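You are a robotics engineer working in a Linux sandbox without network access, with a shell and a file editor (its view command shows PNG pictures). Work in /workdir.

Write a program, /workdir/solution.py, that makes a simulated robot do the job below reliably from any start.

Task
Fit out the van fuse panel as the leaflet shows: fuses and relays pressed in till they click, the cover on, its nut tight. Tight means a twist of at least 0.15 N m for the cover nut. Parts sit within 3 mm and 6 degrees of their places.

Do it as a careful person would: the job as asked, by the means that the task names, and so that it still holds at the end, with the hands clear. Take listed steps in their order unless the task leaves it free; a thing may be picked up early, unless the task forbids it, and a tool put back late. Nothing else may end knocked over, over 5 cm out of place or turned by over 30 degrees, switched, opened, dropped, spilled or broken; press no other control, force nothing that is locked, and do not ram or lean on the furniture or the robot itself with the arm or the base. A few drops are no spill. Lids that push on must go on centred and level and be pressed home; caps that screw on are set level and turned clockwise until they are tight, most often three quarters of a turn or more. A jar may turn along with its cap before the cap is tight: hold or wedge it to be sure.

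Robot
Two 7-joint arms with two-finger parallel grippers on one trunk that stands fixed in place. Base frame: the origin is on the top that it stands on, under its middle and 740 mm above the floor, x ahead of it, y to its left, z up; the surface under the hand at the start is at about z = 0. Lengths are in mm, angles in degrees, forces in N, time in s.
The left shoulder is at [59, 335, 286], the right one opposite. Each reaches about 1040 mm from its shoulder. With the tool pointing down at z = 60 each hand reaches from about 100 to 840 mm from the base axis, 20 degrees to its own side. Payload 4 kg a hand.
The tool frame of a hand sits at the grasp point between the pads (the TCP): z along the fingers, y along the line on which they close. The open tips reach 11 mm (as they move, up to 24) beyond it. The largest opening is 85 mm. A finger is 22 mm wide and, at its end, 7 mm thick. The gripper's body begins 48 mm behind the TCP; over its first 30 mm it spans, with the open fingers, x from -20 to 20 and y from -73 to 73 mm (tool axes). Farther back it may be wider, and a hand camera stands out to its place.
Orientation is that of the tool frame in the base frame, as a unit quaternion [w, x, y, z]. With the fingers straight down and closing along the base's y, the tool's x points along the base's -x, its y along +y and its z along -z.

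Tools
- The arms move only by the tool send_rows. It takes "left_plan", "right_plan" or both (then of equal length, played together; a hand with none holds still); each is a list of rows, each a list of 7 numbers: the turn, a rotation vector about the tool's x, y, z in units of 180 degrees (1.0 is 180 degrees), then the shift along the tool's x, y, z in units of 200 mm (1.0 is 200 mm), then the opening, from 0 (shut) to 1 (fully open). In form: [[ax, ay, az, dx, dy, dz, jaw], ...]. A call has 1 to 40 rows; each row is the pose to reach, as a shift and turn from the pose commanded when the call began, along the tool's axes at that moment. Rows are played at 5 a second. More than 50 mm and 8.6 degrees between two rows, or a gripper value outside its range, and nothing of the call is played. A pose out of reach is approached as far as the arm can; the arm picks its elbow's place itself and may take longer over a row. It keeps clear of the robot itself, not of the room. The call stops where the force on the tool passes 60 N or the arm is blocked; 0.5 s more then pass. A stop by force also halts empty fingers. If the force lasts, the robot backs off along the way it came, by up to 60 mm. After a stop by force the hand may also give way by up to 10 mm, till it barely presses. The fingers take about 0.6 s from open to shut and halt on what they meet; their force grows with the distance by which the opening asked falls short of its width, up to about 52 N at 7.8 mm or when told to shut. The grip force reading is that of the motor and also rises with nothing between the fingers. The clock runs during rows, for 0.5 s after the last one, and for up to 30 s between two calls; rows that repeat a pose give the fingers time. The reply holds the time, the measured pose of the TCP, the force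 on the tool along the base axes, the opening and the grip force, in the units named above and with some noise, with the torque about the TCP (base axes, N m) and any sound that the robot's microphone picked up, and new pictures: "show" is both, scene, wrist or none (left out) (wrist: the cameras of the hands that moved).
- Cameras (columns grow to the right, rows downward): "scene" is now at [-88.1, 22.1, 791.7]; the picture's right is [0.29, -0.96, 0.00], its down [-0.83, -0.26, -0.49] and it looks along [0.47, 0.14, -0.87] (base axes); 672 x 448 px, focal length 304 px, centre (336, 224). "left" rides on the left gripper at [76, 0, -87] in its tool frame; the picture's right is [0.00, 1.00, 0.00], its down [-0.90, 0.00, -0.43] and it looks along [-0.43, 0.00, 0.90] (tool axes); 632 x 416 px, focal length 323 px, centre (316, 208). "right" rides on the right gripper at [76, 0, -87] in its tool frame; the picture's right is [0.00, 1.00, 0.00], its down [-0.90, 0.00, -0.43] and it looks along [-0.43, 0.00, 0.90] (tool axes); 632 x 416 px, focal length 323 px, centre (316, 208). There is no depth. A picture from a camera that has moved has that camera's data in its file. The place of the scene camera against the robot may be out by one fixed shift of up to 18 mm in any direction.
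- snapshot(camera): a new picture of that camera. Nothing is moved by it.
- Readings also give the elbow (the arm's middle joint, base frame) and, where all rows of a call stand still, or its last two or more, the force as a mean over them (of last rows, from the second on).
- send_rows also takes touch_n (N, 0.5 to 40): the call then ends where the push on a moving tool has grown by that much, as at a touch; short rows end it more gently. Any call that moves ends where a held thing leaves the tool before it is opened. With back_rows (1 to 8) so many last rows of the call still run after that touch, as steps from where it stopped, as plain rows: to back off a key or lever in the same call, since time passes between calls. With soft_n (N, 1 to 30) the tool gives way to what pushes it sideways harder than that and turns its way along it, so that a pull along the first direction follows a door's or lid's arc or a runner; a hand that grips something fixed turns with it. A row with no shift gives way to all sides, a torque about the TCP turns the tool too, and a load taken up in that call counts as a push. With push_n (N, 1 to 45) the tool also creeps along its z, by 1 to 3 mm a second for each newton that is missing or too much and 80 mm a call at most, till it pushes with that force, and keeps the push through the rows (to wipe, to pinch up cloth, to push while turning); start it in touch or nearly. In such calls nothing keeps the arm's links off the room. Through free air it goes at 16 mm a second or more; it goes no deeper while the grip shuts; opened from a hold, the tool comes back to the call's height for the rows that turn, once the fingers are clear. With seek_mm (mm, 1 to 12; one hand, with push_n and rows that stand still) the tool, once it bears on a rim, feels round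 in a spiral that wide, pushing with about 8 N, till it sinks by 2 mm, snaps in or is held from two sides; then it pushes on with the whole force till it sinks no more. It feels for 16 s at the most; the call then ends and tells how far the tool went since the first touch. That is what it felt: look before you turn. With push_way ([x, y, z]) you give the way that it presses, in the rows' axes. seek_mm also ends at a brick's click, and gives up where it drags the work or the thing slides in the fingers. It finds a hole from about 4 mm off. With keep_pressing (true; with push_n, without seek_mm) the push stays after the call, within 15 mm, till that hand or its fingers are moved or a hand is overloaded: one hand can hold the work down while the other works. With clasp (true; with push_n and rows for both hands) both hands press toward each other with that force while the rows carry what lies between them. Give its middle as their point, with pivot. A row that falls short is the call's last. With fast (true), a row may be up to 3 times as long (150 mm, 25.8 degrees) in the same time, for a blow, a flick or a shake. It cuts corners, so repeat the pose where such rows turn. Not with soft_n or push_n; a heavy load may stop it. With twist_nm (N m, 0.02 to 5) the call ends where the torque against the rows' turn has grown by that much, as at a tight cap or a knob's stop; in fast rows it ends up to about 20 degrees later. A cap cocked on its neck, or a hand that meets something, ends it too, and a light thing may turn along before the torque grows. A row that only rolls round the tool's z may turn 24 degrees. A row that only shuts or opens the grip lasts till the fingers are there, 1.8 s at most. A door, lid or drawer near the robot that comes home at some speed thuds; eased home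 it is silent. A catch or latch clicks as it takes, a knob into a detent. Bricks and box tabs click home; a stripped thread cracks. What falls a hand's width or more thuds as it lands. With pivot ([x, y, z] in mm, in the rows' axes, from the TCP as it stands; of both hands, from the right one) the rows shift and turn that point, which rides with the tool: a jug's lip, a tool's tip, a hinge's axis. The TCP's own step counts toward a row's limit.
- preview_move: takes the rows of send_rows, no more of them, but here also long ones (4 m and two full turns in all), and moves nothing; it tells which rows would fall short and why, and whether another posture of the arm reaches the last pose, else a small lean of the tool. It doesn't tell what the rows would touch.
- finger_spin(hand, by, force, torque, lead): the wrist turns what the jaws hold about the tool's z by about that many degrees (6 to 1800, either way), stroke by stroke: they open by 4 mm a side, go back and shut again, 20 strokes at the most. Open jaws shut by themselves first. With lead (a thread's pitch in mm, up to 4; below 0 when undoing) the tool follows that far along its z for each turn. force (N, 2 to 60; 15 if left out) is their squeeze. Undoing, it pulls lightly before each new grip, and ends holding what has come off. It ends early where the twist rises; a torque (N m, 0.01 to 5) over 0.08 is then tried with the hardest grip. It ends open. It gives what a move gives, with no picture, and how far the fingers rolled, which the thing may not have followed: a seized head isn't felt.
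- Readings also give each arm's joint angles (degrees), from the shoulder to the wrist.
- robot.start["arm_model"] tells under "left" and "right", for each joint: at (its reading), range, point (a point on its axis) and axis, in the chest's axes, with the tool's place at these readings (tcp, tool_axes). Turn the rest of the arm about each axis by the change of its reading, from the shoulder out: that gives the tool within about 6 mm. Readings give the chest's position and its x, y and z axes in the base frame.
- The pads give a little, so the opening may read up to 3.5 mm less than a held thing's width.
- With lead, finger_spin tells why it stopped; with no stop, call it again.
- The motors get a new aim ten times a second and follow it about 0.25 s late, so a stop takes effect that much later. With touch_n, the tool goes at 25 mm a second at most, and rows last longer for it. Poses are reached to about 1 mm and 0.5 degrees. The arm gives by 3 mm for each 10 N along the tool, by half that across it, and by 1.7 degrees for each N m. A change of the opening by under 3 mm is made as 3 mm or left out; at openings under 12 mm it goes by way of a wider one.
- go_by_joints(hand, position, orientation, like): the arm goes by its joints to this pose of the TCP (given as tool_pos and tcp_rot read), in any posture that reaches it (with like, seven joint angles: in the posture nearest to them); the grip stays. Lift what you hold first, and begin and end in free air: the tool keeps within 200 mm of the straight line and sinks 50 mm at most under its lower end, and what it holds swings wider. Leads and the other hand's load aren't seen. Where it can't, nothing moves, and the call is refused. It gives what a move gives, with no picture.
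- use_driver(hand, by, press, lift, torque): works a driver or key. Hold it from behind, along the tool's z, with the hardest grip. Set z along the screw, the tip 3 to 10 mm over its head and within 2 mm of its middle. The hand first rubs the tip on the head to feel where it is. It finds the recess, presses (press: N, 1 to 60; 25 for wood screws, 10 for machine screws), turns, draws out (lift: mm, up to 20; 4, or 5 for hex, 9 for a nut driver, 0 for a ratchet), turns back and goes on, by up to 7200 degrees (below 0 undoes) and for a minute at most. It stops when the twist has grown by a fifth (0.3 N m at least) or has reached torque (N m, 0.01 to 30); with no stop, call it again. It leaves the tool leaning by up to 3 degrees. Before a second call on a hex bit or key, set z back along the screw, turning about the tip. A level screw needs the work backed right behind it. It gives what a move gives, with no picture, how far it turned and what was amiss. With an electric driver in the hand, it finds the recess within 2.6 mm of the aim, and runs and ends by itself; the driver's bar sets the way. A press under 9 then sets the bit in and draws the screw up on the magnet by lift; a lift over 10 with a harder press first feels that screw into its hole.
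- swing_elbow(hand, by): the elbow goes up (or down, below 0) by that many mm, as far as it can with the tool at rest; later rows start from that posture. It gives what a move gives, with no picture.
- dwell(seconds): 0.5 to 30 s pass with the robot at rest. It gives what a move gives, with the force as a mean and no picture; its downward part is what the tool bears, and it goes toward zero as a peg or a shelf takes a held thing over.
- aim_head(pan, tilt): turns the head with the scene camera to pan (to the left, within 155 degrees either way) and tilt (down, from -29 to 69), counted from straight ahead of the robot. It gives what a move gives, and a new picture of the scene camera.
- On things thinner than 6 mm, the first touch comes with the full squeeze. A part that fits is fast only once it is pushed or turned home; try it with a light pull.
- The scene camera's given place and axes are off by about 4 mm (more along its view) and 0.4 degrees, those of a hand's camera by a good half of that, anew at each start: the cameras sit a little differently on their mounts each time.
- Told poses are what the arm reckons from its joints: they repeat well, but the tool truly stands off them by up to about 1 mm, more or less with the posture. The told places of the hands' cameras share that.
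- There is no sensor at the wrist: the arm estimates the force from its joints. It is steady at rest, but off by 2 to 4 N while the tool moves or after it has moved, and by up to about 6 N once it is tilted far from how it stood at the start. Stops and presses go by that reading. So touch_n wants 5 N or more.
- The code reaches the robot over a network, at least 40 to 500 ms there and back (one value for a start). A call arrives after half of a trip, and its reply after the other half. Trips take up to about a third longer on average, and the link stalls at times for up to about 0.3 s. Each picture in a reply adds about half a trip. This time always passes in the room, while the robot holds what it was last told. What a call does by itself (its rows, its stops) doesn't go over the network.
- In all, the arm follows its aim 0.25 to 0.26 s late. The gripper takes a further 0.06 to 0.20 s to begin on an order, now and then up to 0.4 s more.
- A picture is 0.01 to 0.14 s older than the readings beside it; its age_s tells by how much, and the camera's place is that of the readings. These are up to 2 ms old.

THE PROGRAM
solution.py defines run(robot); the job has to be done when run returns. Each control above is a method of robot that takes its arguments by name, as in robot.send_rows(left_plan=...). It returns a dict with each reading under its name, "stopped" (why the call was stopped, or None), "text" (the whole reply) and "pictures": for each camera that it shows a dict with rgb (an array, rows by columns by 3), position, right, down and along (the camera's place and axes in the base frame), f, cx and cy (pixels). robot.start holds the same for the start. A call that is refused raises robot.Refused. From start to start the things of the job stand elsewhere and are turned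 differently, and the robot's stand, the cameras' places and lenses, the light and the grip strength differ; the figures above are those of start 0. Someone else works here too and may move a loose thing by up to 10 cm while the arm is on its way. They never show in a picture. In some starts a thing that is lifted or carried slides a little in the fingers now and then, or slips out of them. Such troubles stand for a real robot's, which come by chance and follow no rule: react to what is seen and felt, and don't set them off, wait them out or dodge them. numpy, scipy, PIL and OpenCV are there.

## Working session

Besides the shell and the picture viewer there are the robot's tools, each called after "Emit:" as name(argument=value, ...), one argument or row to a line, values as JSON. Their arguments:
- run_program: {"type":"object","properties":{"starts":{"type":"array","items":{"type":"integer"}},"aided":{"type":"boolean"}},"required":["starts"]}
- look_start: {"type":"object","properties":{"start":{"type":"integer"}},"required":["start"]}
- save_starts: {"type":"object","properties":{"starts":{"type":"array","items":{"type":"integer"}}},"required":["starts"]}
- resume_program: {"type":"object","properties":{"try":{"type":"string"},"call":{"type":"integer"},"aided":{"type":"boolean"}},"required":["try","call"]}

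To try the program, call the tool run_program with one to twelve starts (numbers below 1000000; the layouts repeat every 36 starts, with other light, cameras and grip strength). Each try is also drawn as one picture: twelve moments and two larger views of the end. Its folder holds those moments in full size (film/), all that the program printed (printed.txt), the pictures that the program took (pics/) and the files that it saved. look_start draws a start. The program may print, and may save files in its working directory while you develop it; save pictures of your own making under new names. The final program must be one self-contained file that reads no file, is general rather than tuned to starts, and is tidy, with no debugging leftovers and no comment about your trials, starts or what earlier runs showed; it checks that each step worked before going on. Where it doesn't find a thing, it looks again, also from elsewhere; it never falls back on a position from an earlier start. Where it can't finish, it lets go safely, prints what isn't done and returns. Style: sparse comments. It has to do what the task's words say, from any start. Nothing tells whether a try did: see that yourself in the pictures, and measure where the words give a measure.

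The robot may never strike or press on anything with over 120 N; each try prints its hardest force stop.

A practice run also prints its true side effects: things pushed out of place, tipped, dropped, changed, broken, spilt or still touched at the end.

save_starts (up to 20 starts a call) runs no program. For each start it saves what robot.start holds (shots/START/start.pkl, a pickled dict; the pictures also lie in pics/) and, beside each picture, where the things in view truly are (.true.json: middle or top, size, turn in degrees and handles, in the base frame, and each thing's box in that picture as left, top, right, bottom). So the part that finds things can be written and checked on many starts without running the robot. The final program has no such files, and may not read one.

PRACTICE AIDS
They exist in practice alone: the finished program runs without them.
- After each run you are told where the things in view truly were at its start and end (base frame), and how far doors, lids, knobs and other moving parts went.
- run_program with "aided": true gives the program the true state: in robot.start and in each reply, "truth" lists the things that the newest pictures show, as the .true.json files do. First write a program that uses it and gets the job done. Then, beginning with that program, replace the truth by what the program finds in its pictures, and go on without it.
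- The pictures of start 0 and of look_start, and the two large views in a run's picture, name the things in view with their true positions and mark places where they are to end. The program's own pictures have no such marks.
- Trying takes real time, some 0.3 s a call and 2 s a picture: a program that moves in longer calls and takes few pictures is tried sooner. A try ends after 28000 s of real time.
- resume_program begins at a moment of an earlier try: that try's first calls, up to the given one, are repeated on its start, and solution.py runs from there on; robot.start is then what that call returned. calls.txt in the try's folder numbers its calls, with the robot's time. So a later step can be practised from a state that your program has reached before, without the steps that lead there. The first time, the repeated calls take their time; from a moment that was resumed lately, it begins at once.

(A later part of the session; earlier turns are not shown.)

```bash
cd /workdir/dev; wc -l src/*; grep -n -E '^.{121,}$' src/* | cut -c1-200
```

```text
   167 src/10_base.py
   352 src/20_see.py
   166 src/30_models.py
   204 src/40_room.py
   149 src/50_drive.py
   382 src/60_scene.py
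   222 src/70_reach.py
   486 src/80_job.py
  2128 total
src/20_see.py:191:            return np.minimum.reduce([band(red, -0.08, 0.2, 0.04), band(blue, -0.45, 0.1, 0.06), np.clip(bright - 0.2, 0, 1)])
src/20_see.py:196:        table = np.minimum.reduce([band(red, -0.32, -0.1, 0.04), band(blue, -0.36, -0.06, 0.04), ramp(bright, 0.4, 0.1)])
src/20_see.py:202:        weight = cv2.resize(((table > 0) & (self.open > 0)).astype(np.float32), size, interpolation=cv2.INTER_AREA) > 0.99
src/20_see.py:225:        weight = coat.areas * facing / norm(local) * np.minimum(self.f / norm(local), 3 / coat.blur) ** 2 * (local[..., 2] > 30)
src/20_see.py:230:        votes = sum((weight[:, index] * sample(self.paint(colour if paint == "own" else paint, blur), uv[:, index])).sum(1)
src/20_see.py:258:        return np.where(shown, sample(self.creases, uv + np.outer(way, (0, self.size[1]))), 0.2) @ weight / max(weight.sum(), 1)
src/30_models.py:25:    edges = list(rounded.edges()) + [e for pin in pins for e in pin.edges() if norm(e[1] - e[0]) > 2 and e[0][2] < -half[2]]
src/30_models.py:54:    spots = [spot for paint, x0, x1, y0, y1, z in faces for spot in Box((x0, y0, 0), (x1, y1, z)).spots(paint, 20, (Z,))]
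src/30_models.py:112:FALLEN_COVER = Model(COVER.boxes, Coat(COVER.body.spots("veiled", 11), None, 2.5), Outline(COVER.body.edges(), COVER.boxes, 4), (Z, Y))
src/30_models.py:143:                        (80, 0, -97, 23), (52, 0, -113, 14), (52, -30, -157, 22), (52, 0, -157, 22), (52, 30, -157, 22)], float)
src/30_models.py:150:        balls += [(0, s * (half + 5), tip - 8, 13), (0, s * (half + 7), tip - 26, 15), (0, s * (half + 16), tip - 49, 22),
src/40_room.py:57:            near = np.flatnonzero((z < p[2] + extent[2]) & (np.abs(x - p[0]) < extent[0]) & (np.abs(y - p[1]) < extent[1]))
src/50_drive.py:23:        blocks += [(Pose(ball[:3]), np.zeros(3), ball[3]) for arm in self.arms if arm not in self.free for ball in arm.balls(arm.q)[0]]
src/50_drive.py:44:        view.balls = np.vstack([a.balls(a.q)[0, :ARM_END if a is arm else WRIST_END] for a in self.arms]) + (0, 0, 0, grow)
src/50_drive.py:88:        """Go by the joints to a posture, in legs that keep near the straight line; tells whether nothing was in the way."""
src/50_drive.py:117:        """Waypoints to a posture; with `dip` they may go that much deeper than their ends into the strip at the back."""
src/50_drive.py:133:        """Go along the waypoints, step by step where something may hang in the way; after a bump, back off and note it."""
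src/60_scene.py:3:SMALL = {"relay": (RELAY, "grey"), "red fuse": (FUSE, "red"), "orange fuse": (FUSE, "orange"), "blue fuse": (FUSE, "blue"),
src/60_scene.py:6:LARGE = {"panel": (PANEL, "dark", BLOCK_TOP), "leaflet": (LEAFLET, "paper", 190), "fuse holder": (FUSE_HOLDER, "light", 16),
src/60_scene.py:24:    votes = sum(sample(view.paint("table", 1), view.project(CELLS)) * view.sees(CELLS) * (unit(view.pose.p - CELLS)[:, 2] > 0.5)
src/60_scene.py:52:    thing = Thing(name, model, pose, max(view.clarity(model, pose) for view in views), (shown > 0.5) * votes / max(area, 1))
src/60_scene.py:93:                if merit > 0.3 * area and points[:, 2].min() > -6 and np.mean([view.sees(points) for view in views]) > 0.5:
src/60_scene.py:98:    pose = max(pose, pose * rolled(180), key=lambda way: snap(views, COVER_HOLE, way, on_flat(0.7, 0), (3, 2))[1] + 0.05 * way.R[2, 2])
src/60_scene.py:135:        votes, area = np.sum([view.agreement(model.coat, colour, pose.p[None], pose.R[None]) for view in views], 0)[:, 0]
src/60_scene.py:158:    ups = [sign * turns[0][2] for turns in model.rests for sign in (1, -1)] + [unit(pose.R[2] * (1, 1, 0))] * (model is NUT)
src/60_scene.py:174:        scores = view.trace(model.outline, pose, shifts) - 0.012 * norm(shifts) - 0.005 * abs(angle) - 0.06 * bool(angle)
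src/60_scene.py:238:        self.walls = [(panel * Pose(((corners @ way).max() + 100 + spare) * way), (1200, 1200, high) - 1100 * np.abs(way), 0)
src/60_scene.py:335:                things = [t for t in things if t.fit and t.sharp > 0.08 and (t.sure or self.plausible(t.name, t.pose.p))]
src/70_reach.py:25:        """The ways to make these straight moves, the cheapest first; `dip` is the depth allowed into the strip at the back."""
src/70_reach.py:77:        Q, index = arm.chain.postures([Pose((x, side * y, z), turn(Z, yaw) @ DOWN) for x, y, z, yaw in places], (-40, 0, 40))
src/70_reach.py:80:        cost = 0.1 * np.abs(Q - arm.q).sum(1) + 30 * (Q[:, 1] < 0) + 120 * (ease(Q) < 0) + 3 * np.maximum(0, 14 - np.abs(Q[:, 5]))
src/70_reach.py:89:        """A hand's picture of the point, with as many as may be of the wanted points in it, unlike some earlier ones."""
src/70_reach.py:101:                shown = (np.abs(slopes[:, 0]) < 0.9) & (np.abs(slopes[:, 1] + 0.2) < 0.4) & (norm(local) < 1.5 * distance)
src/70_reach.py:105:        options = [stroke for arm in arms or self.arms for stroke in self.strokes(arm, list(zip(poses, poses)), arm.width, dip=0)]
src/70_reach.py:136:                views += self.look_over(self.panel.pose(BLOCK_TOP * Z), (270, 220, 220), self.panel.pose(PANEL.corners), (), [arm])
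src/70_reach.py:163:        """Measure what lies at the point, from several sides if need be, or learn that it isn't a thing of that name."""
src/70_reach.py:186:        """Make sure that a thing of that name is known, or better that number of them; the search begins near the point."""
src/70_reach.py:204:            for view in self.look_over(self.cells[best], [320], self.cells[(around < 300) & (want >= 0.2 * want[best])]):
src/80_job.py:54:        tip = model.body.middle + (model.body.half[2] - overlap + 5 * abs(np.sin(a))) * Z + (shift + 8 * np.sin(a)) * level
src/80_job.py:86:        found = self.strokes(arm, [(end.shifted(lift), end) for _, end, _ in ends], opening, placed(model.balls, grip), thing)
src/80_job.py:87:        return sorted((s._replace(cost=s.cost + ends[s.index][2], index=ends[s.index][0]) for s in found), key=lambda s: s.cost)
src/80_job.py:119:                    ways = [0.4 * max(0, way.cost - 50) + 80 * (way.end.R[2, 2] > -0.8) for way in self.seatings(arm, thing, grip)]
src/80_job.py:120:                    cost += min(ways or [20 + 0.4 * extra for extra, taken in ready[arm] if hands_apart(thing.model, grip, taken)],
src/80_job.py:179:            turns = [turn(Z, yaw - 90 * side) @ turn(Y, lean) @ upright for yaw, lean in grid((-60, -30, 0, 30, 60), (30, 55, 85))]
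src/80_job.py:185:                for take in self.strokes(taker, [(end.back(60), end) for end in ends], span(thing.model, grip) + 12, dip=40):
src/80_job.py:205:        takes = self.strokes(taker, [(end.back(60), end) for end in (thing.pose * grip.inv for _, grip in grips)], opening)
src/80_job.py:263:                rocked = [arm.aim.nudged(np.r_[0, 0, 0, 0, 0, np.radians(0.7 * k)]) for k in (0, 1, 2, 1, 0, -1, -2, -1, 0)]
src/80_job.py:288:        """Come down on the point with the shut fingers until they touch; gives the tool's height for the point itself."""
src/80_job.py:346:        if (self.room().gap(balls[:, :3]) - balls[:, 3]).min() < 0 or hand_gap(self.room(), stroke.end, opening, 0 * Z) < 1:
src/80_job.py:430:                stop = self.call("finger_spin", hand=arm.name, by=sweep, force=20, torque=NUT_TWIST, lead=NUT_LEAD)["stopped"]
```

```bash
cd /workdir/dev; cat src/10_base.py src/20_see.py
```

```text
"""Fits out the van fuse panel: six fuses, two relays, the cover and its nut.

The things are found by matching simple models of them to the pictures. One hand picks a part up and, if it can't set
it in from that grip, passes it to the other. Lengths are in mm, angles in degrees, forces in N.
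"""
import collections
import contextlib
import functools
import itertools
import re

import cv2
import numpy as np
from scipy import ndimage
from scipy.spatial.distance import cdist
from scipy.spatial.transform import Rotation

X, Y, Z = np.eye(3)
HANDS = ("left", "right")


def turn(axis, degrees):
    return Rotation.from_rotvec(unit(axis) * np.radians(degrees)).as_matrix()


def unit(v):
    v = np.asarray(v, float)
    return v / np.maximum(np.linalg.norm(v, axis=-1, keepdims=True), 1e-12)


def norm(v):
    return np.linalg.norm(v, axis=-1)


class Pose:
    """A rigid frame. `a * b` chains two frames, `a(points)` maps points out of a."""

    def __init__(self, p=(0, 0, 0), R=np.eye(3)):
        self.p, self.R = np.array(p, float), np.array(R, float)

    def __mul__(self, other):
        return Pose(self(other.p), self.R @ other.R)

    def __call__(self, points):
        return np.asarray(points, float) @ self.R.T + self.p

    @property
    def inv(self):
        return Pose(-self.R.T @ self.p, self.R.T)

    @property
    def rotvec(self):
        return Rotation.from_matrix(self.R).as_rotvec()

    def shifted(self, by):
        return Pose(self.p + by, self.R)

    def back(self, by):
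        return self.shifted(-by * self.R[:, 2])

    def nudged(self, step):
        """Shift by step[:3] and turn by step[3:] about the frame's own origin, in outer axes."""
        return Pose(self.p + step[:3], Rotation.from_rotvec(step[3:]).as_matrix() @ self.R)

    def apart(self, other):
        return norm(self.p - other.p), np.degrees(norm((self.inv * other).rotvec))


def frame(p, z, y):
    z = unit(z)
    x = unit(np.cross(y, z))
    return Pose(p, np.column_stack([x, np.cross(z, x), z]))


def flat(x, y, yaw, z=0.0):
    return Pose((x, y, z), turn(Z, yaw))


def grid(*axes):
    return np.stack(np.meshgrid(*axes, indexing="ij"), -1).reshape(-1, len(axes))


class Chain:
    """Kinematics of one arm, for many postures at once."""

    def __init__(self, start, hand):
        model = start["arm_model"][hand]
        chest = Pose(start["chest position"], np.transpose(start["chest axes"]))
        self.limits = np.array(model["range"], float)
        self.points, self.axes = chest(model["point"]), unit(np.array(model["axis"]) @ chest.R.T)
        tool = chest * Pose(model["tcp"], Rotation.from_matrix(np.transpose(model["tool_axes"])).as_matrix())
        R, t = self.links(-np.array([model["at"]]))
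        self.home = Pose(t[0, 6], R[0, 6]) * tool
        self.points = np.einsum("kij,kj->ki", R[0], self.points) + t[0]
        self.axes = np.einsum("kij,kj->ki", R[0], self.axes)

    def links(self, Q):
        K = np.cross(np.eye(3), self.axes[:, None])
        a = np.radians(Q)[..., None, None]
        R = np.eye(3) + np.sin(a) * K + (1 - np.cos(a)) * (K @ K)
        t = self.points - np.einsum("nkij,kj->nki", R, self.points)
        for k in range(1, 7):
            t[:, k] = np.einsum("nij,nj->ni", R[:, k - 1], t[:, k]) + t[:, k - 1]
            R[:, k] = R[:, k - 1] @ R[:, k]
        return R, t

    def tools(self, Q):
        R, t = self.links(Q)
        return R[:, 6] @ self.home.p + t[:, 6], R[:, 6] @ self.home.R

    def tool(self, q):
        p, R = self.tools(np.array([q], float))
        return Pose(p[0], R[0])

    def settle(self, Q, p, rot, steps=5):
        """The nearest postures that put the tool at p, rot, and which of them get there within the limits."""
        Q = np.array(Q, float)
        for step in range(steps + 1):
            R, t = self.links(Q)
            tcp = R[:, 6] @ self.home.p + t[:, 6]
            off = rot @ (R[:, 6] @ self.home.R).transpose(0, 2, 1)
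            error = np.hstack([p - tcp, 200 * Rotation.from_matrix(off).as_rotvec()])
            if step == steps:
                break
            axes = np.einsum("nkij,kj->nki", R, self.axes)
            arms = tcp[:, None] - np.einsum("nkij,kj->nki", R, self.points) - t
            J = np.concatenate([np.cross(axes, arms), 200 * axes], 2)
            move = np.degrees(J @ np.linalg.solve(J.transpose(0, 2, 1) @ J + 20 * np.eye(6), error[..., None]))[..., 0]
            Q += move * np.minimum(1, 25 / np.maximum(np.abs(move).max(1, keepdims=True), 1e-9))
        return Q, (norm(error) < 0.5) & (self.slack(Q) > 0)

    def slack(self, Q):
        return np.minimum(Q - self.limits[:, 0], self.limits[:, 1] - Q).min(-1) - 3

    def postures(self, poses, swivels=np.arange(-88, 89, 22)):
        """Joint angles that reach the poses, and the index of the pose that each one reaches."""
        p, rot = np.array([a.p for a in poses]), np.array([a.R for a in poses])
        shoulder, elbow, wrist = self.points[[1, 3, 5]]
        upper, fore = elbow[2] - shoulder[2], wrist[2] - elbow[2]
        reach = p - (self.home.p[2] - wrist[2]) * rot[:, :, 2] - shoulder
        near = np.flatnonzero((norm(reach) > 235) & (norm(reach) < upper + fore - 8))
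        if not len(near):
            return np.zeros((0, 7)), near
        index, swivel, flip, twist = grid(near, swivels, (1, -1), (1, -1)).T
        way, span = unit(reach[index]), norm(reach[index])[:, None]
        side = unit(np.cross(Z, way))
        swivel = np.radians(swivel)[:, None]
        out = np.cos(swivel) * np.cross(way, side) + np.sin(swivel) * side
        along = (upper ** 2 - fore ** 2 + span ** 2) / (2 * span)
        up = unit(along * way + np.sqrt(upper ** 2 - along ** 2) * out)
        on = unit(span * way - upper * up)
        hinge = unit(np.cross(up, on))
        first = np.stack([np.cross(hinge, up), hinge, up], -1)
        second = np.stack([np.cross(hinge, on), hinge, on], -1)
        last = second.transpose(0, 2, 1) @ rot[index] @ self.home.R.T

        def euler(M, sign):
            return [np.arctan2(sign * M[:, 1, 2], sign * M[:, 0, 2]), sign * np.arccos(np.clip(M[:, 2, 2], -1, 1)),
                    np.arctan2(sign * M[:, 2, 1], -sign * M[:, 2, 0])]

        Q = np.degrees(np.column_stack(euler(first, flip) + [np.arccos((up * on).sum(1))] + euler(last, twist)))
        Q *= np.sign(self.axes.sum(1))
        keep = self.slack(Q) > -4
        if not keep.any():
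            return Q[keep], index[keep]
        Q, good = self.settle(Q[keep], p[index[keep]], rot[index[keep]], 3)
        return Q[good], index[keep][good]


class Box:
    def __init__(self, low, high):
        low, high = np.array(low, float), np.array(high, float)
        self.middle, self.half = (low + high) / 2, np.abs(high - low) / 2

    def corners(self, grow=0.0):
        return self.middle + (self.half + grow) * grid((-1, 1), (-1, 1), (-1, 1))

    def skin(self, step):
        points = grid(*[np.linspace(-1, 1, int(np.ceil(2 * h / step)) + 1) for h in self.half])
        return self.middle + self.half * points[np.abs(points).max(1) == 1]

    def edges(self):
        for k, s, t in itertools.product(range(3), (-1, 1), (-1, 1)):
            a, b, c = np.roll(np.eye(3), -k, 0)
            middle = self.middle + self.half * (s * b + t * c)
            yield middle - self.half * a, middle + self.half * a, s * b, t * c

    def spots(self, paint, step, normals=(X, Y, Z, -X, -Y, -Z)):
        """Patches of the faces: middle, normal, area and paint."""
        for normal in normals:
            counts = np.where(normal, 1, np.maximum(1, np.round(2 * self.half / step))).astype(int)
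            area = np.prod(np.where(normal, 1, 2 * self.half / counts))
            for cell in grid(*[(2 * np.arange(n) + 1) / n - 1 for n in counts]):
                yield self.middle + self.half * (cell + normal), normal, area, paint

    def blocks(self, eye, points, grow=0.0):
        """Whether the box cuts the lines from the eye to the points."""
        enter, leave = 0.0, 1.0
        for k in range(3):
            way = points[..., k] - eye[..., k]
            way = np.where(np.abs(way) < 1e-9, 1e-9, way)
            middle, half = (self.middle[k] - eye[..., k]) / way, (self.half[k] + grow) / np.abs(way)
            enter, leave = np.maximum(enter, middle - half), np.minimum(leave, middle + half)
        return enter < leave


def rectangle(x0, x1, y0, y1, z):
    ring = np.array([(x0, y0, z), (x1, y0, z), (x1, y1, z), (x0, y1, z)], float)
    return [(a, b, Z, Z) for a, b in zip(ring, np.roll(ring, -1, 0))]


def circle(radius, z, sides=24):
    angles = np.linspace(0, 2 * np.pi, sides + 1)
    ring = np.column_stack([radius * np.cos(angles), radius * np.sin(angles), np.full(sides + 1, z)])
    return [(a, b, Z, unit((a + b) * (1, 1, 0))) for a, b in zip(ring, ring[1:])]


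class Outline:
    """Points along a thing's edges, each with the two faces that meet there, and the boxes that hide them."""

    def __init__(self, edges, solids, step):
        self.solids = solids
        rows = []
        for a, b, one, other in edges:
            count = max(1, int(norm(b - a) / step))
            for s in (np.arange(count) + 0.5) / count:
                rows.append((a + s * (b - a), unit(b - a), one, other))
        self.points, self.along, self.one, self.other = np.array(rows, float).transpose(1, 0, 2)

    def visible(self, eye):
        """Which points the eye sees, and which of all lie on the silhouette."""
        sight = unit(eye - self.points)
        one, other = (sight * self.one).sum(1), (sight * self.other).sum(1)
        rim = np.minimum(one, other) < 0.02
        seen = (np.maximum(one, other) > 0.02) & (rim | (np.minimum(one, other) > 0.2))
        for solid in self.solids:
            seen &= ~solid.blocks(eye, self.points + 0.3 * sight, -0.05)
        return seen, rim


class Coat:
    """Patches of a thing's surface with their paints, and the box that may hide them."""

    def __init__(self, spots, core, blur):
        points, normals, areas, paints = zip(*spots)
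        self.points, self.normals, self.areas = np.array(points), np.array(normals), np.array(areas)
        self.paints = {paint: np.flatnonzero(np.array(paints) == paint) for paint in sorted(set(paints))}
        self.own = np.array([not paint.startswith("not ") for paint in paints])
        self.core, self.blur = core, blur


# Colours are taken relative to the table's. Hue range and least saturation of the strong ones:
TABLE_TINT = np.array([0.83, 1, 0.82], np.float32)
HUES = {"red": (-14, 13, 0.33), "orange": (13, 32, 0.48), "yellow": (33, 60, 0.53), "green": (102, 150, 0.33),
        "blue": (198, 240, 0.33), "tan": (20, 48, 0.25)}


def ramp(value, zero, width):
    return np.clip((value - zero) / width, -1, 1)


def band(value, low, high, width):
    return np.minimum(ramp(value, low, width), ramp(value, high, -width))


class Lens:
    """What is learnt of a camera: the corrections to its told pose, and how the table looks in it."""

    def __init__(self):
        self.shift, self.fix, self.table = np.zeros(3), Pose(), 80 * TABLE_TINT


class View:
    """One picture. `screens` are posed boxes, `balls` spheres, that show the robot itself."""

    def __init__(self, picture, lens):
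        self.rgb = np.asarray(picture["rgb"], np.float32)
        axes = np.column_stack([picture["right"], picture["down"], picture["along"]])
        self.told = Pose(picture["position"], Rotation.from_matrix(axes).as_matrix())
        self.lens, self.screens, self.balls = lens, [], np.zeros((0, 4))
        self.f, self.centre = picture["f"], np.array([picture["cx"], picture["cy"]]) - 0.5
        self.size = np.array(self.rgb.shape[1::-1])
        self.tone = cv2.GaussianBlur(np.sqrt(self.rgb + 8), (0, 0), 0.7)
        smooth = cv2.blur(self.rgb, (5, 5)) + 2
        red, blue = np.log(smooth[..., 0] / smooth[..., 1]), np.log(smooth[..., 2] / smooth[..., 1])
        plain = (red > -0.4) & (red < -0.08) & (blue > -0.38) & (blue < -0.04) & (smooth[..., 1] > 35)
        plain = ndimage.minimum_filter(plain, 9)
        if plain.mean() > 0.02:
            lens.table = np.median(self.rgb[plain], 0)
        self.colour = cv2.GaussianBlur(self.rgb, (0, 0), 0.6) / lens.table * TABLE_TINT + 0.02
        self.mask()

    @property
    def pose(self):
        return self.told.shifted(self.lens.shift) * self.lens.fix

    def pixels(self, local):
        return self.centre + self.f * local[..., :2] / np.maximum(local[..., 2:], 1)

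    def project(self, points):
        return self.pixels(self.pose.inv(points))

    def scale(self, points):
        """Pixels per mm."""
        return self.f / norm(points - self.pose.p)

    def inside(self, uv, border=3):
        return ((uv > border) & (uv < self.size - 1 - border)).all(-1)

    def on_plane(self, uv, z):
        uv = (np.asarray(uv, float) - self.centre) / self.f
        way = np.concatenate([uv, np.ones_like(uv[..., :1])], -1) @ self.pose.R.T
        return self.pose.p + way * (z - self.pose.p[2]) / np.minimum(way[..., 2:], -1e-3)

    def mask(self, screens=()):
        """From now on, leave out the pixels that show the robot or these screens."""
        screens = self.screens + list(screens)
        hulls = [pose(box.corners())[:, None] + grow * BALL for pose, boxes, grow in screens for box in boxes]
        hulls += [ball[:3] + ball[3] * BALL for ball in self.balls]
        self.open, self.maps, camera = np.ones(self.rgb.shape[:2], np.uint8), {}, self.pose.inv
        for hull in hulls:
            local = camera(np.maximum(hull.reshape(-1, 3), (-np.inf, -np.inf, 0)))
            if local[:, 2].max() > 20:
                local[:, 2] = np.maximum(local[:, 2], 20)
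                cv2.fillConvexPoly(self.open, cv2.convexHull(np.round(self.pixels(local)).astype(np.int32)), 0)

    def sees(self, points):
        local = self.pose.inv(points)
        uv = self.pixels(local)
        return (local[..., 2] > 30) & self.inside(uv) & (sample(self.open, uv) > 0)

    def clarity(self, model, pose):
        """Pixels per mm on a thing, less for what is hidden of it."""
        return self.scale(pose.p) * self.sees(pose(model.coat.points[model.coat.own])).mean() ** 2

    def paint(self, name, blur=0.0):
        """For each pixel, from -1 to 1, whether it has that paint; 0 where nothing can be told."""
        blur = 0 if blur < 0.6 else round(2 * np.log2(blur)) / 2 + 1
        if (name, blur) not in self.maps:
            self.maps[name, blur] = cv2.GaussianBlur(self.paint(name), (0, 0), 2 ** (blur - 1)) if blur \
                else (self.likeness(name) * self.open).astype(np.float32)
        return self.maps[name, blur]

    def likeness(self, name):
        if name.startswith("not "):
            return -np.maximum(self.likeness(name[4:]), 0)
        hue, saturation, bright = cv2.split(cv2.cvtColor(self.colour, cv2.COLOR_RGB2HSV))
        if name in HUES:
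            low, high, least = HUES[name]
            least *= 0.8 if self.told.p[2] > 600 else 1  # from afar, small things blur into the table
            hued = band((hue + 60) % 360 - 60, low, high, 3)
            return np.minimum.reduce([hued, ramp(saturation, least, 0.07), ramp(bright, 0.25, 0.1)])
        red, blue = np.log(self.colour[..., 0] / self.colour[..., 1]), np.log(self.colour[..., 2] / self.colour[..., 1])
        grey = np.minimum(band(red, -0.09, 0.15, 0.04), band(blue, -0.25, 0.25, 0.06))
        if name == "grey":
            return np.minimum(grey, np.clip(bright - 0.3, 0.15, 1))
        if name == "paper":
            return np.minimum.reduce([band(red, -0.08, 0.2, 0.04), band(blue, -0.45, 0.1, 0.06), np.clip(bright - 0.2, 0, 1)])
        if name == "light":
            return np.minimum(grey, ramp(bright, 0.95, 0.2))
        if name == "dark":
            return np.minimum(ramp(red, -0.1, 0.04), ramp(bright, 0.95, -0.15))
        table = np.minimum.reduce([band(red, -0.32, -0.1, 0.04), band(blue, -0.36, -0.06, 0.04), ramp(bright, 0.4, 0.1)])
        if name == "table":
            return table
        # Clear plastic looks paler and bluer than the table round it.
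        haze = cv2.GaussianBlur(blue + 0.5 * np.log(bright), (0, 0), 1)
        size = tuple(self.size // 8)
        weight = cv2.resize(((table > 0) & (self.open > 0)).astype(np.float32), size, interpolation=cv2.INTER_AREA) > 0.99
        level, small = 0.0, cv2.resize(haze, size, interpolation=cv2.INTER_AREA)
        keep = weight
        for _ in range(3):
            level = cv2.GaussianBlur(small * keep, (0, 0), 7) / (cv2.GaussianBlur(np.float32(keep), (0, 0), 7) + 1e-9)
            keep = weight & (small < level + 0.04)
        hazy = ramp(haze - cv2.resize(level, tuple(self.size)), 0.055, 0.04)
        if name == "bare":
            return np.minimum(table, -hazy)
        clear = np.minimum.reduce([hazy, band(red, -0.32, -0.02, 0.03), ramp(blue, 0.2, -0.05)])
        if name == "clear":
            return clear
        # Whatever lies under it is veiled: neither dark nor strong in colour.
        pale = np.minimum(band(red, -0.09, 0.11, 0.03), band(blue, -0.24, 0.2, 0.05))
        return np.minimum(np.maximum(clear, pale), ramp(bright, 0.77, 0.08))

    def agreement(self, coat, colour, p, R):
        """For each pose, how many pixels speak for the coat there less those against it, and how many it covers."""
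        camera = self.pose
        p, R = (p - camera.p) @ camera.R, camera.R.T @ R
        eye = -np.einsum("nji,nj->ni", R, p)[:, None]
        local = coat.points @ R.transpose(0, 2, 1) + p[:, None]
        facing = np.maximum(((eye - coat.points) * coat.normals).sum(2), 0)
        weight = coat.areas * facing / norm(local) * np.minimum(self.f / norm(local), 3 / coat.blur) ** 2 * (local[..., 2] > 30)
        if coat.core is not None:
            weight *= ~coat.core.blocks(eye, coat.points, -0.2)
        uv = self.pixels(local)
        blur = coat.blur * self.f / np.median(norm(p))
        votes = sum((weight[:, index] * sample(self.paint(colour if paint == "own" else paint, blur), uv[:, index])).sum(1)
                    for paint, index in coat.paints.items())
        return votes, (weight * sample(self.open, uv)) @ coat.own

    def creases(self):
        """How near each pixel is to an edge; eight maps, one below the other, for the ways in which it may run."""
        gx, gy = (cv2.Sobel(self.tone, cv2.CV_32F, k, 1 - k) / 8 for k in (1, 0))
        steepest, maps = np.sqrt((gx ** 2 + gy ** 2).sum(2)), []
        for angle in np.arange(8) * np.pi / 8:
            across = np.array([-np.sin(angle), np.cos(angle)], np.float32)
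            slope = norm(gx * across[0] + gy * across[1])
            beside = [cv2.warpAffine(slope, np.c_[np.eye(2), s * across], tuple(self.size)) for s in (-1, 1)]
            crest = (slope >= np.maximum(*beside)) * (slope > 0.85 * steepest) * np.clip((slope - 0.06) / 0.2, 0, 1)
            crest = crest.astype(np.float32)
            maps.append(np.maximum.reduce([cv2.dilate(crest, np.ones((k, k))) * (1.2 - 0.2 * k) for k in (1, 3, 5)]))
        return np.vstack(maps)

    def trace(self, outline, pose, shifts):
        """For each shift of the pose, the share of the outline near edges; those that the shifts move count most."""
        seen = outline.visible(pose.inv(self.pose.p))[0]
        points = pose(outline.points[seen])
        along = unit(self.project(points + outline.along[seen] @ pose.R.T) - self.project(points))
        way = np.round(np.arctan2(along[:, 1], along[:, 0]) * 8 / np.pi) % 8
        uv = self.project(points + shifts[:, None])
        weight = (uv * along[:, ::-1] * (1, -1)).sum(2).std(0) + 0.1
        shown = self.inside(uv) * sample(self.open, uv)
        weight *= shown.any(0)
        return np.where(shown, sample(self.creases, uv + np.outer(way, (0, self.size[1]))), 0.2) @ weight / max(weight.sum(), 1)

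    def match(self, outline, local, reach):
        """Seek the outline's edges in the picture, across themselves; `local` is its pose in the camera's frame."""
        seen, rim = outline.visible(local.inv.p)
        uv = self.pixels(local(outline.points))
        index = np.flatnonzero(seen & self.inside(uv, reach + 2) & (sample(self.open, uv) > 0))
        uv = uv[index]
        along = unit(self.pixels(local(outline.points[index] + 0.1 * outline.along[index])) - uv)
        across = along[:, ::-1] * (1, -1)
        steps = np.arange(-reach - 1, reach + 1.01, 0.5)
        lines = uv[:, None] + steps[:, None] * across[:, None]
        profile = sum(sample(self.tone, lines + s * along[:, None]) for s in (-1, 0, 1)) / 3
        slope = norm(profile[:, 2:] - profile[:, :-2])
        before, here, after = slope[:, :-2], slope[:, 1:-1], slope[:, 2:]
        merit = np.sqrt(here) * (here >= before) * (here >= after) * np.exp(-0.7 * (steps[2:-2] / reach) ** 2)
        best = np.arange(len(index)), merit.argmax(1)
        a, b, c = before[best], here[best], after[best]
        offset = steps[2:-2][best[1]] + 0.25 * np.clip((c - a) / np.maximum(2 * b - a - c, 1e-6), -1, 1)
        weight = np.clip((b - 0.08) / 0.4, 0, 1) * (merit[best] > 0) * np.where(rim[index], 1, 0.6)
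        return index, across, (uv * across).sum(1) + offset, weight


BALL = 1.06 * unit(np.delete(grid(*[(-1, 0, 1)] * 3), 13, 0))


def sample(image, uv):
    spots = np.clip(uv.reshape(-1, 2), -9, 9999).astype(np.float32)
    count = len(spots)
    spots = np.vstack([spots, np.zeros((512 - count % 512, 2), np.float32)]).reshape(-1, 512, 2)
    values = cv2.remap(image, spots, None, cv2.INTER_LINEAR)
    return values.reshape(-1, *image.shape[2:])[:count].reshape(uv.shape[:-1] + image.shape[2:])


def align(sights, place, spread, reaches=(6, 4, 3, 2, 2)):
    """Move outlines onto the edges in pictures.

    sights: (outline, view) pairs. place(x) gives their poses in the cameras' frames; x starts at zero and is
    expected within `spread`. Returns x and the share of the edge points that were found in place.
    """
    spread = np.asarray(spread, float)
    x, share = np.zeros(len(spread)), 0.0
    for reach in reaches:
        found = [view.match(outline, local, reach) for (outline, view), local in zip(sights, place(x))]
        weight = np.concatenate([m[3] for m in found])
        if len(weight) < 8:
            return x, 0.0

        def misfit(x):
            return np.concatenate([(view.pixels(local(outline.points[m[0]])) * m[1]).sum(1) - m[2]
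                                   for (outline, view), local, m in zip(sights, place(x), found)])

        error = misfit(x)
        J = np.column_stack([(misfit(x + d) - error) * 1e3 for d in np.diag(spread) / 1e3])
        step = np.zeros(len(x))
        for scale in reach * np.array([0.6, 0.4, 0.3, 0.25]):
            w = weight / (1 + ((error + J @ step) / scale) ** 2) ** 2
            step = -np.linalg.solve((J.T * w) @ J + np.eye(len(x)), (J.T * w) @ error + x / spread)
        x = x + step * spread
        share = np.mean(np.minimum(2 * weight, 1) * (np.abs(error + J @ step) < 1))
    return x, share


def freedoms(shifts, turns, mm, degrees):
    """The ways in which a pose may vary, each with its usual size."""
    return np.array([np.r_[mm * np.array(v), 0, 0, 0] for v in shifts]
                    + [np.r_[0, 0, 0, np.radians(degrees) * np.array(v)] for v in turns])


def climb(views, coat, colour, pose, ways, rounds=7):
    """The pose nearby where the coat agrees best with the pictures, its votes, and the area that it covers."""
    rng = np.random.default_rng(0)
    for k in range(rounds):
        steps = rng.normal(size=(14 * len(ways), len(ways))) @ ways * 0.65 ** k
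        steps[0] = 0
        p, R = pose.p + steps[:, :3], Rotation.from_rotvec(steps[:, 3:]).as_matrix() @ pose.R
        votes, area = np.sum([view.agreement(coat, colour, p, R) for view in views], 0)
        best = votes.argmax()
        pose = Pose(p[best], R[best])
    return pose, votes[best], area[best]


def snap(views, outline, pose, ways, reaches=(4, 3, 2, 2), slack=0.0):
    """The pose nearby where the outline lies on the pictures' edges, and the share of it that does.

    Each camera may be off sideways by about `slack` mm.
    """
    cameras, n = [view.pose.inv for view in views], len(ways)

    def place(x):
        moved, shifts = pose.nudged(x[:n] @ ways), x[n:].reshape(-1, 2) if slack else np.zeros((len(views), 2))
        return [camera.shifted((*slack * shift, 0)) * moved for camera, shift in zip(cameras, shifts)]

    x, share = align([(outline, view) for view in views], place, np.ones(n + 2 * len(views) * bool(slack)), reaches)
    return pose.nudged(x[:n] @ ways), share
```

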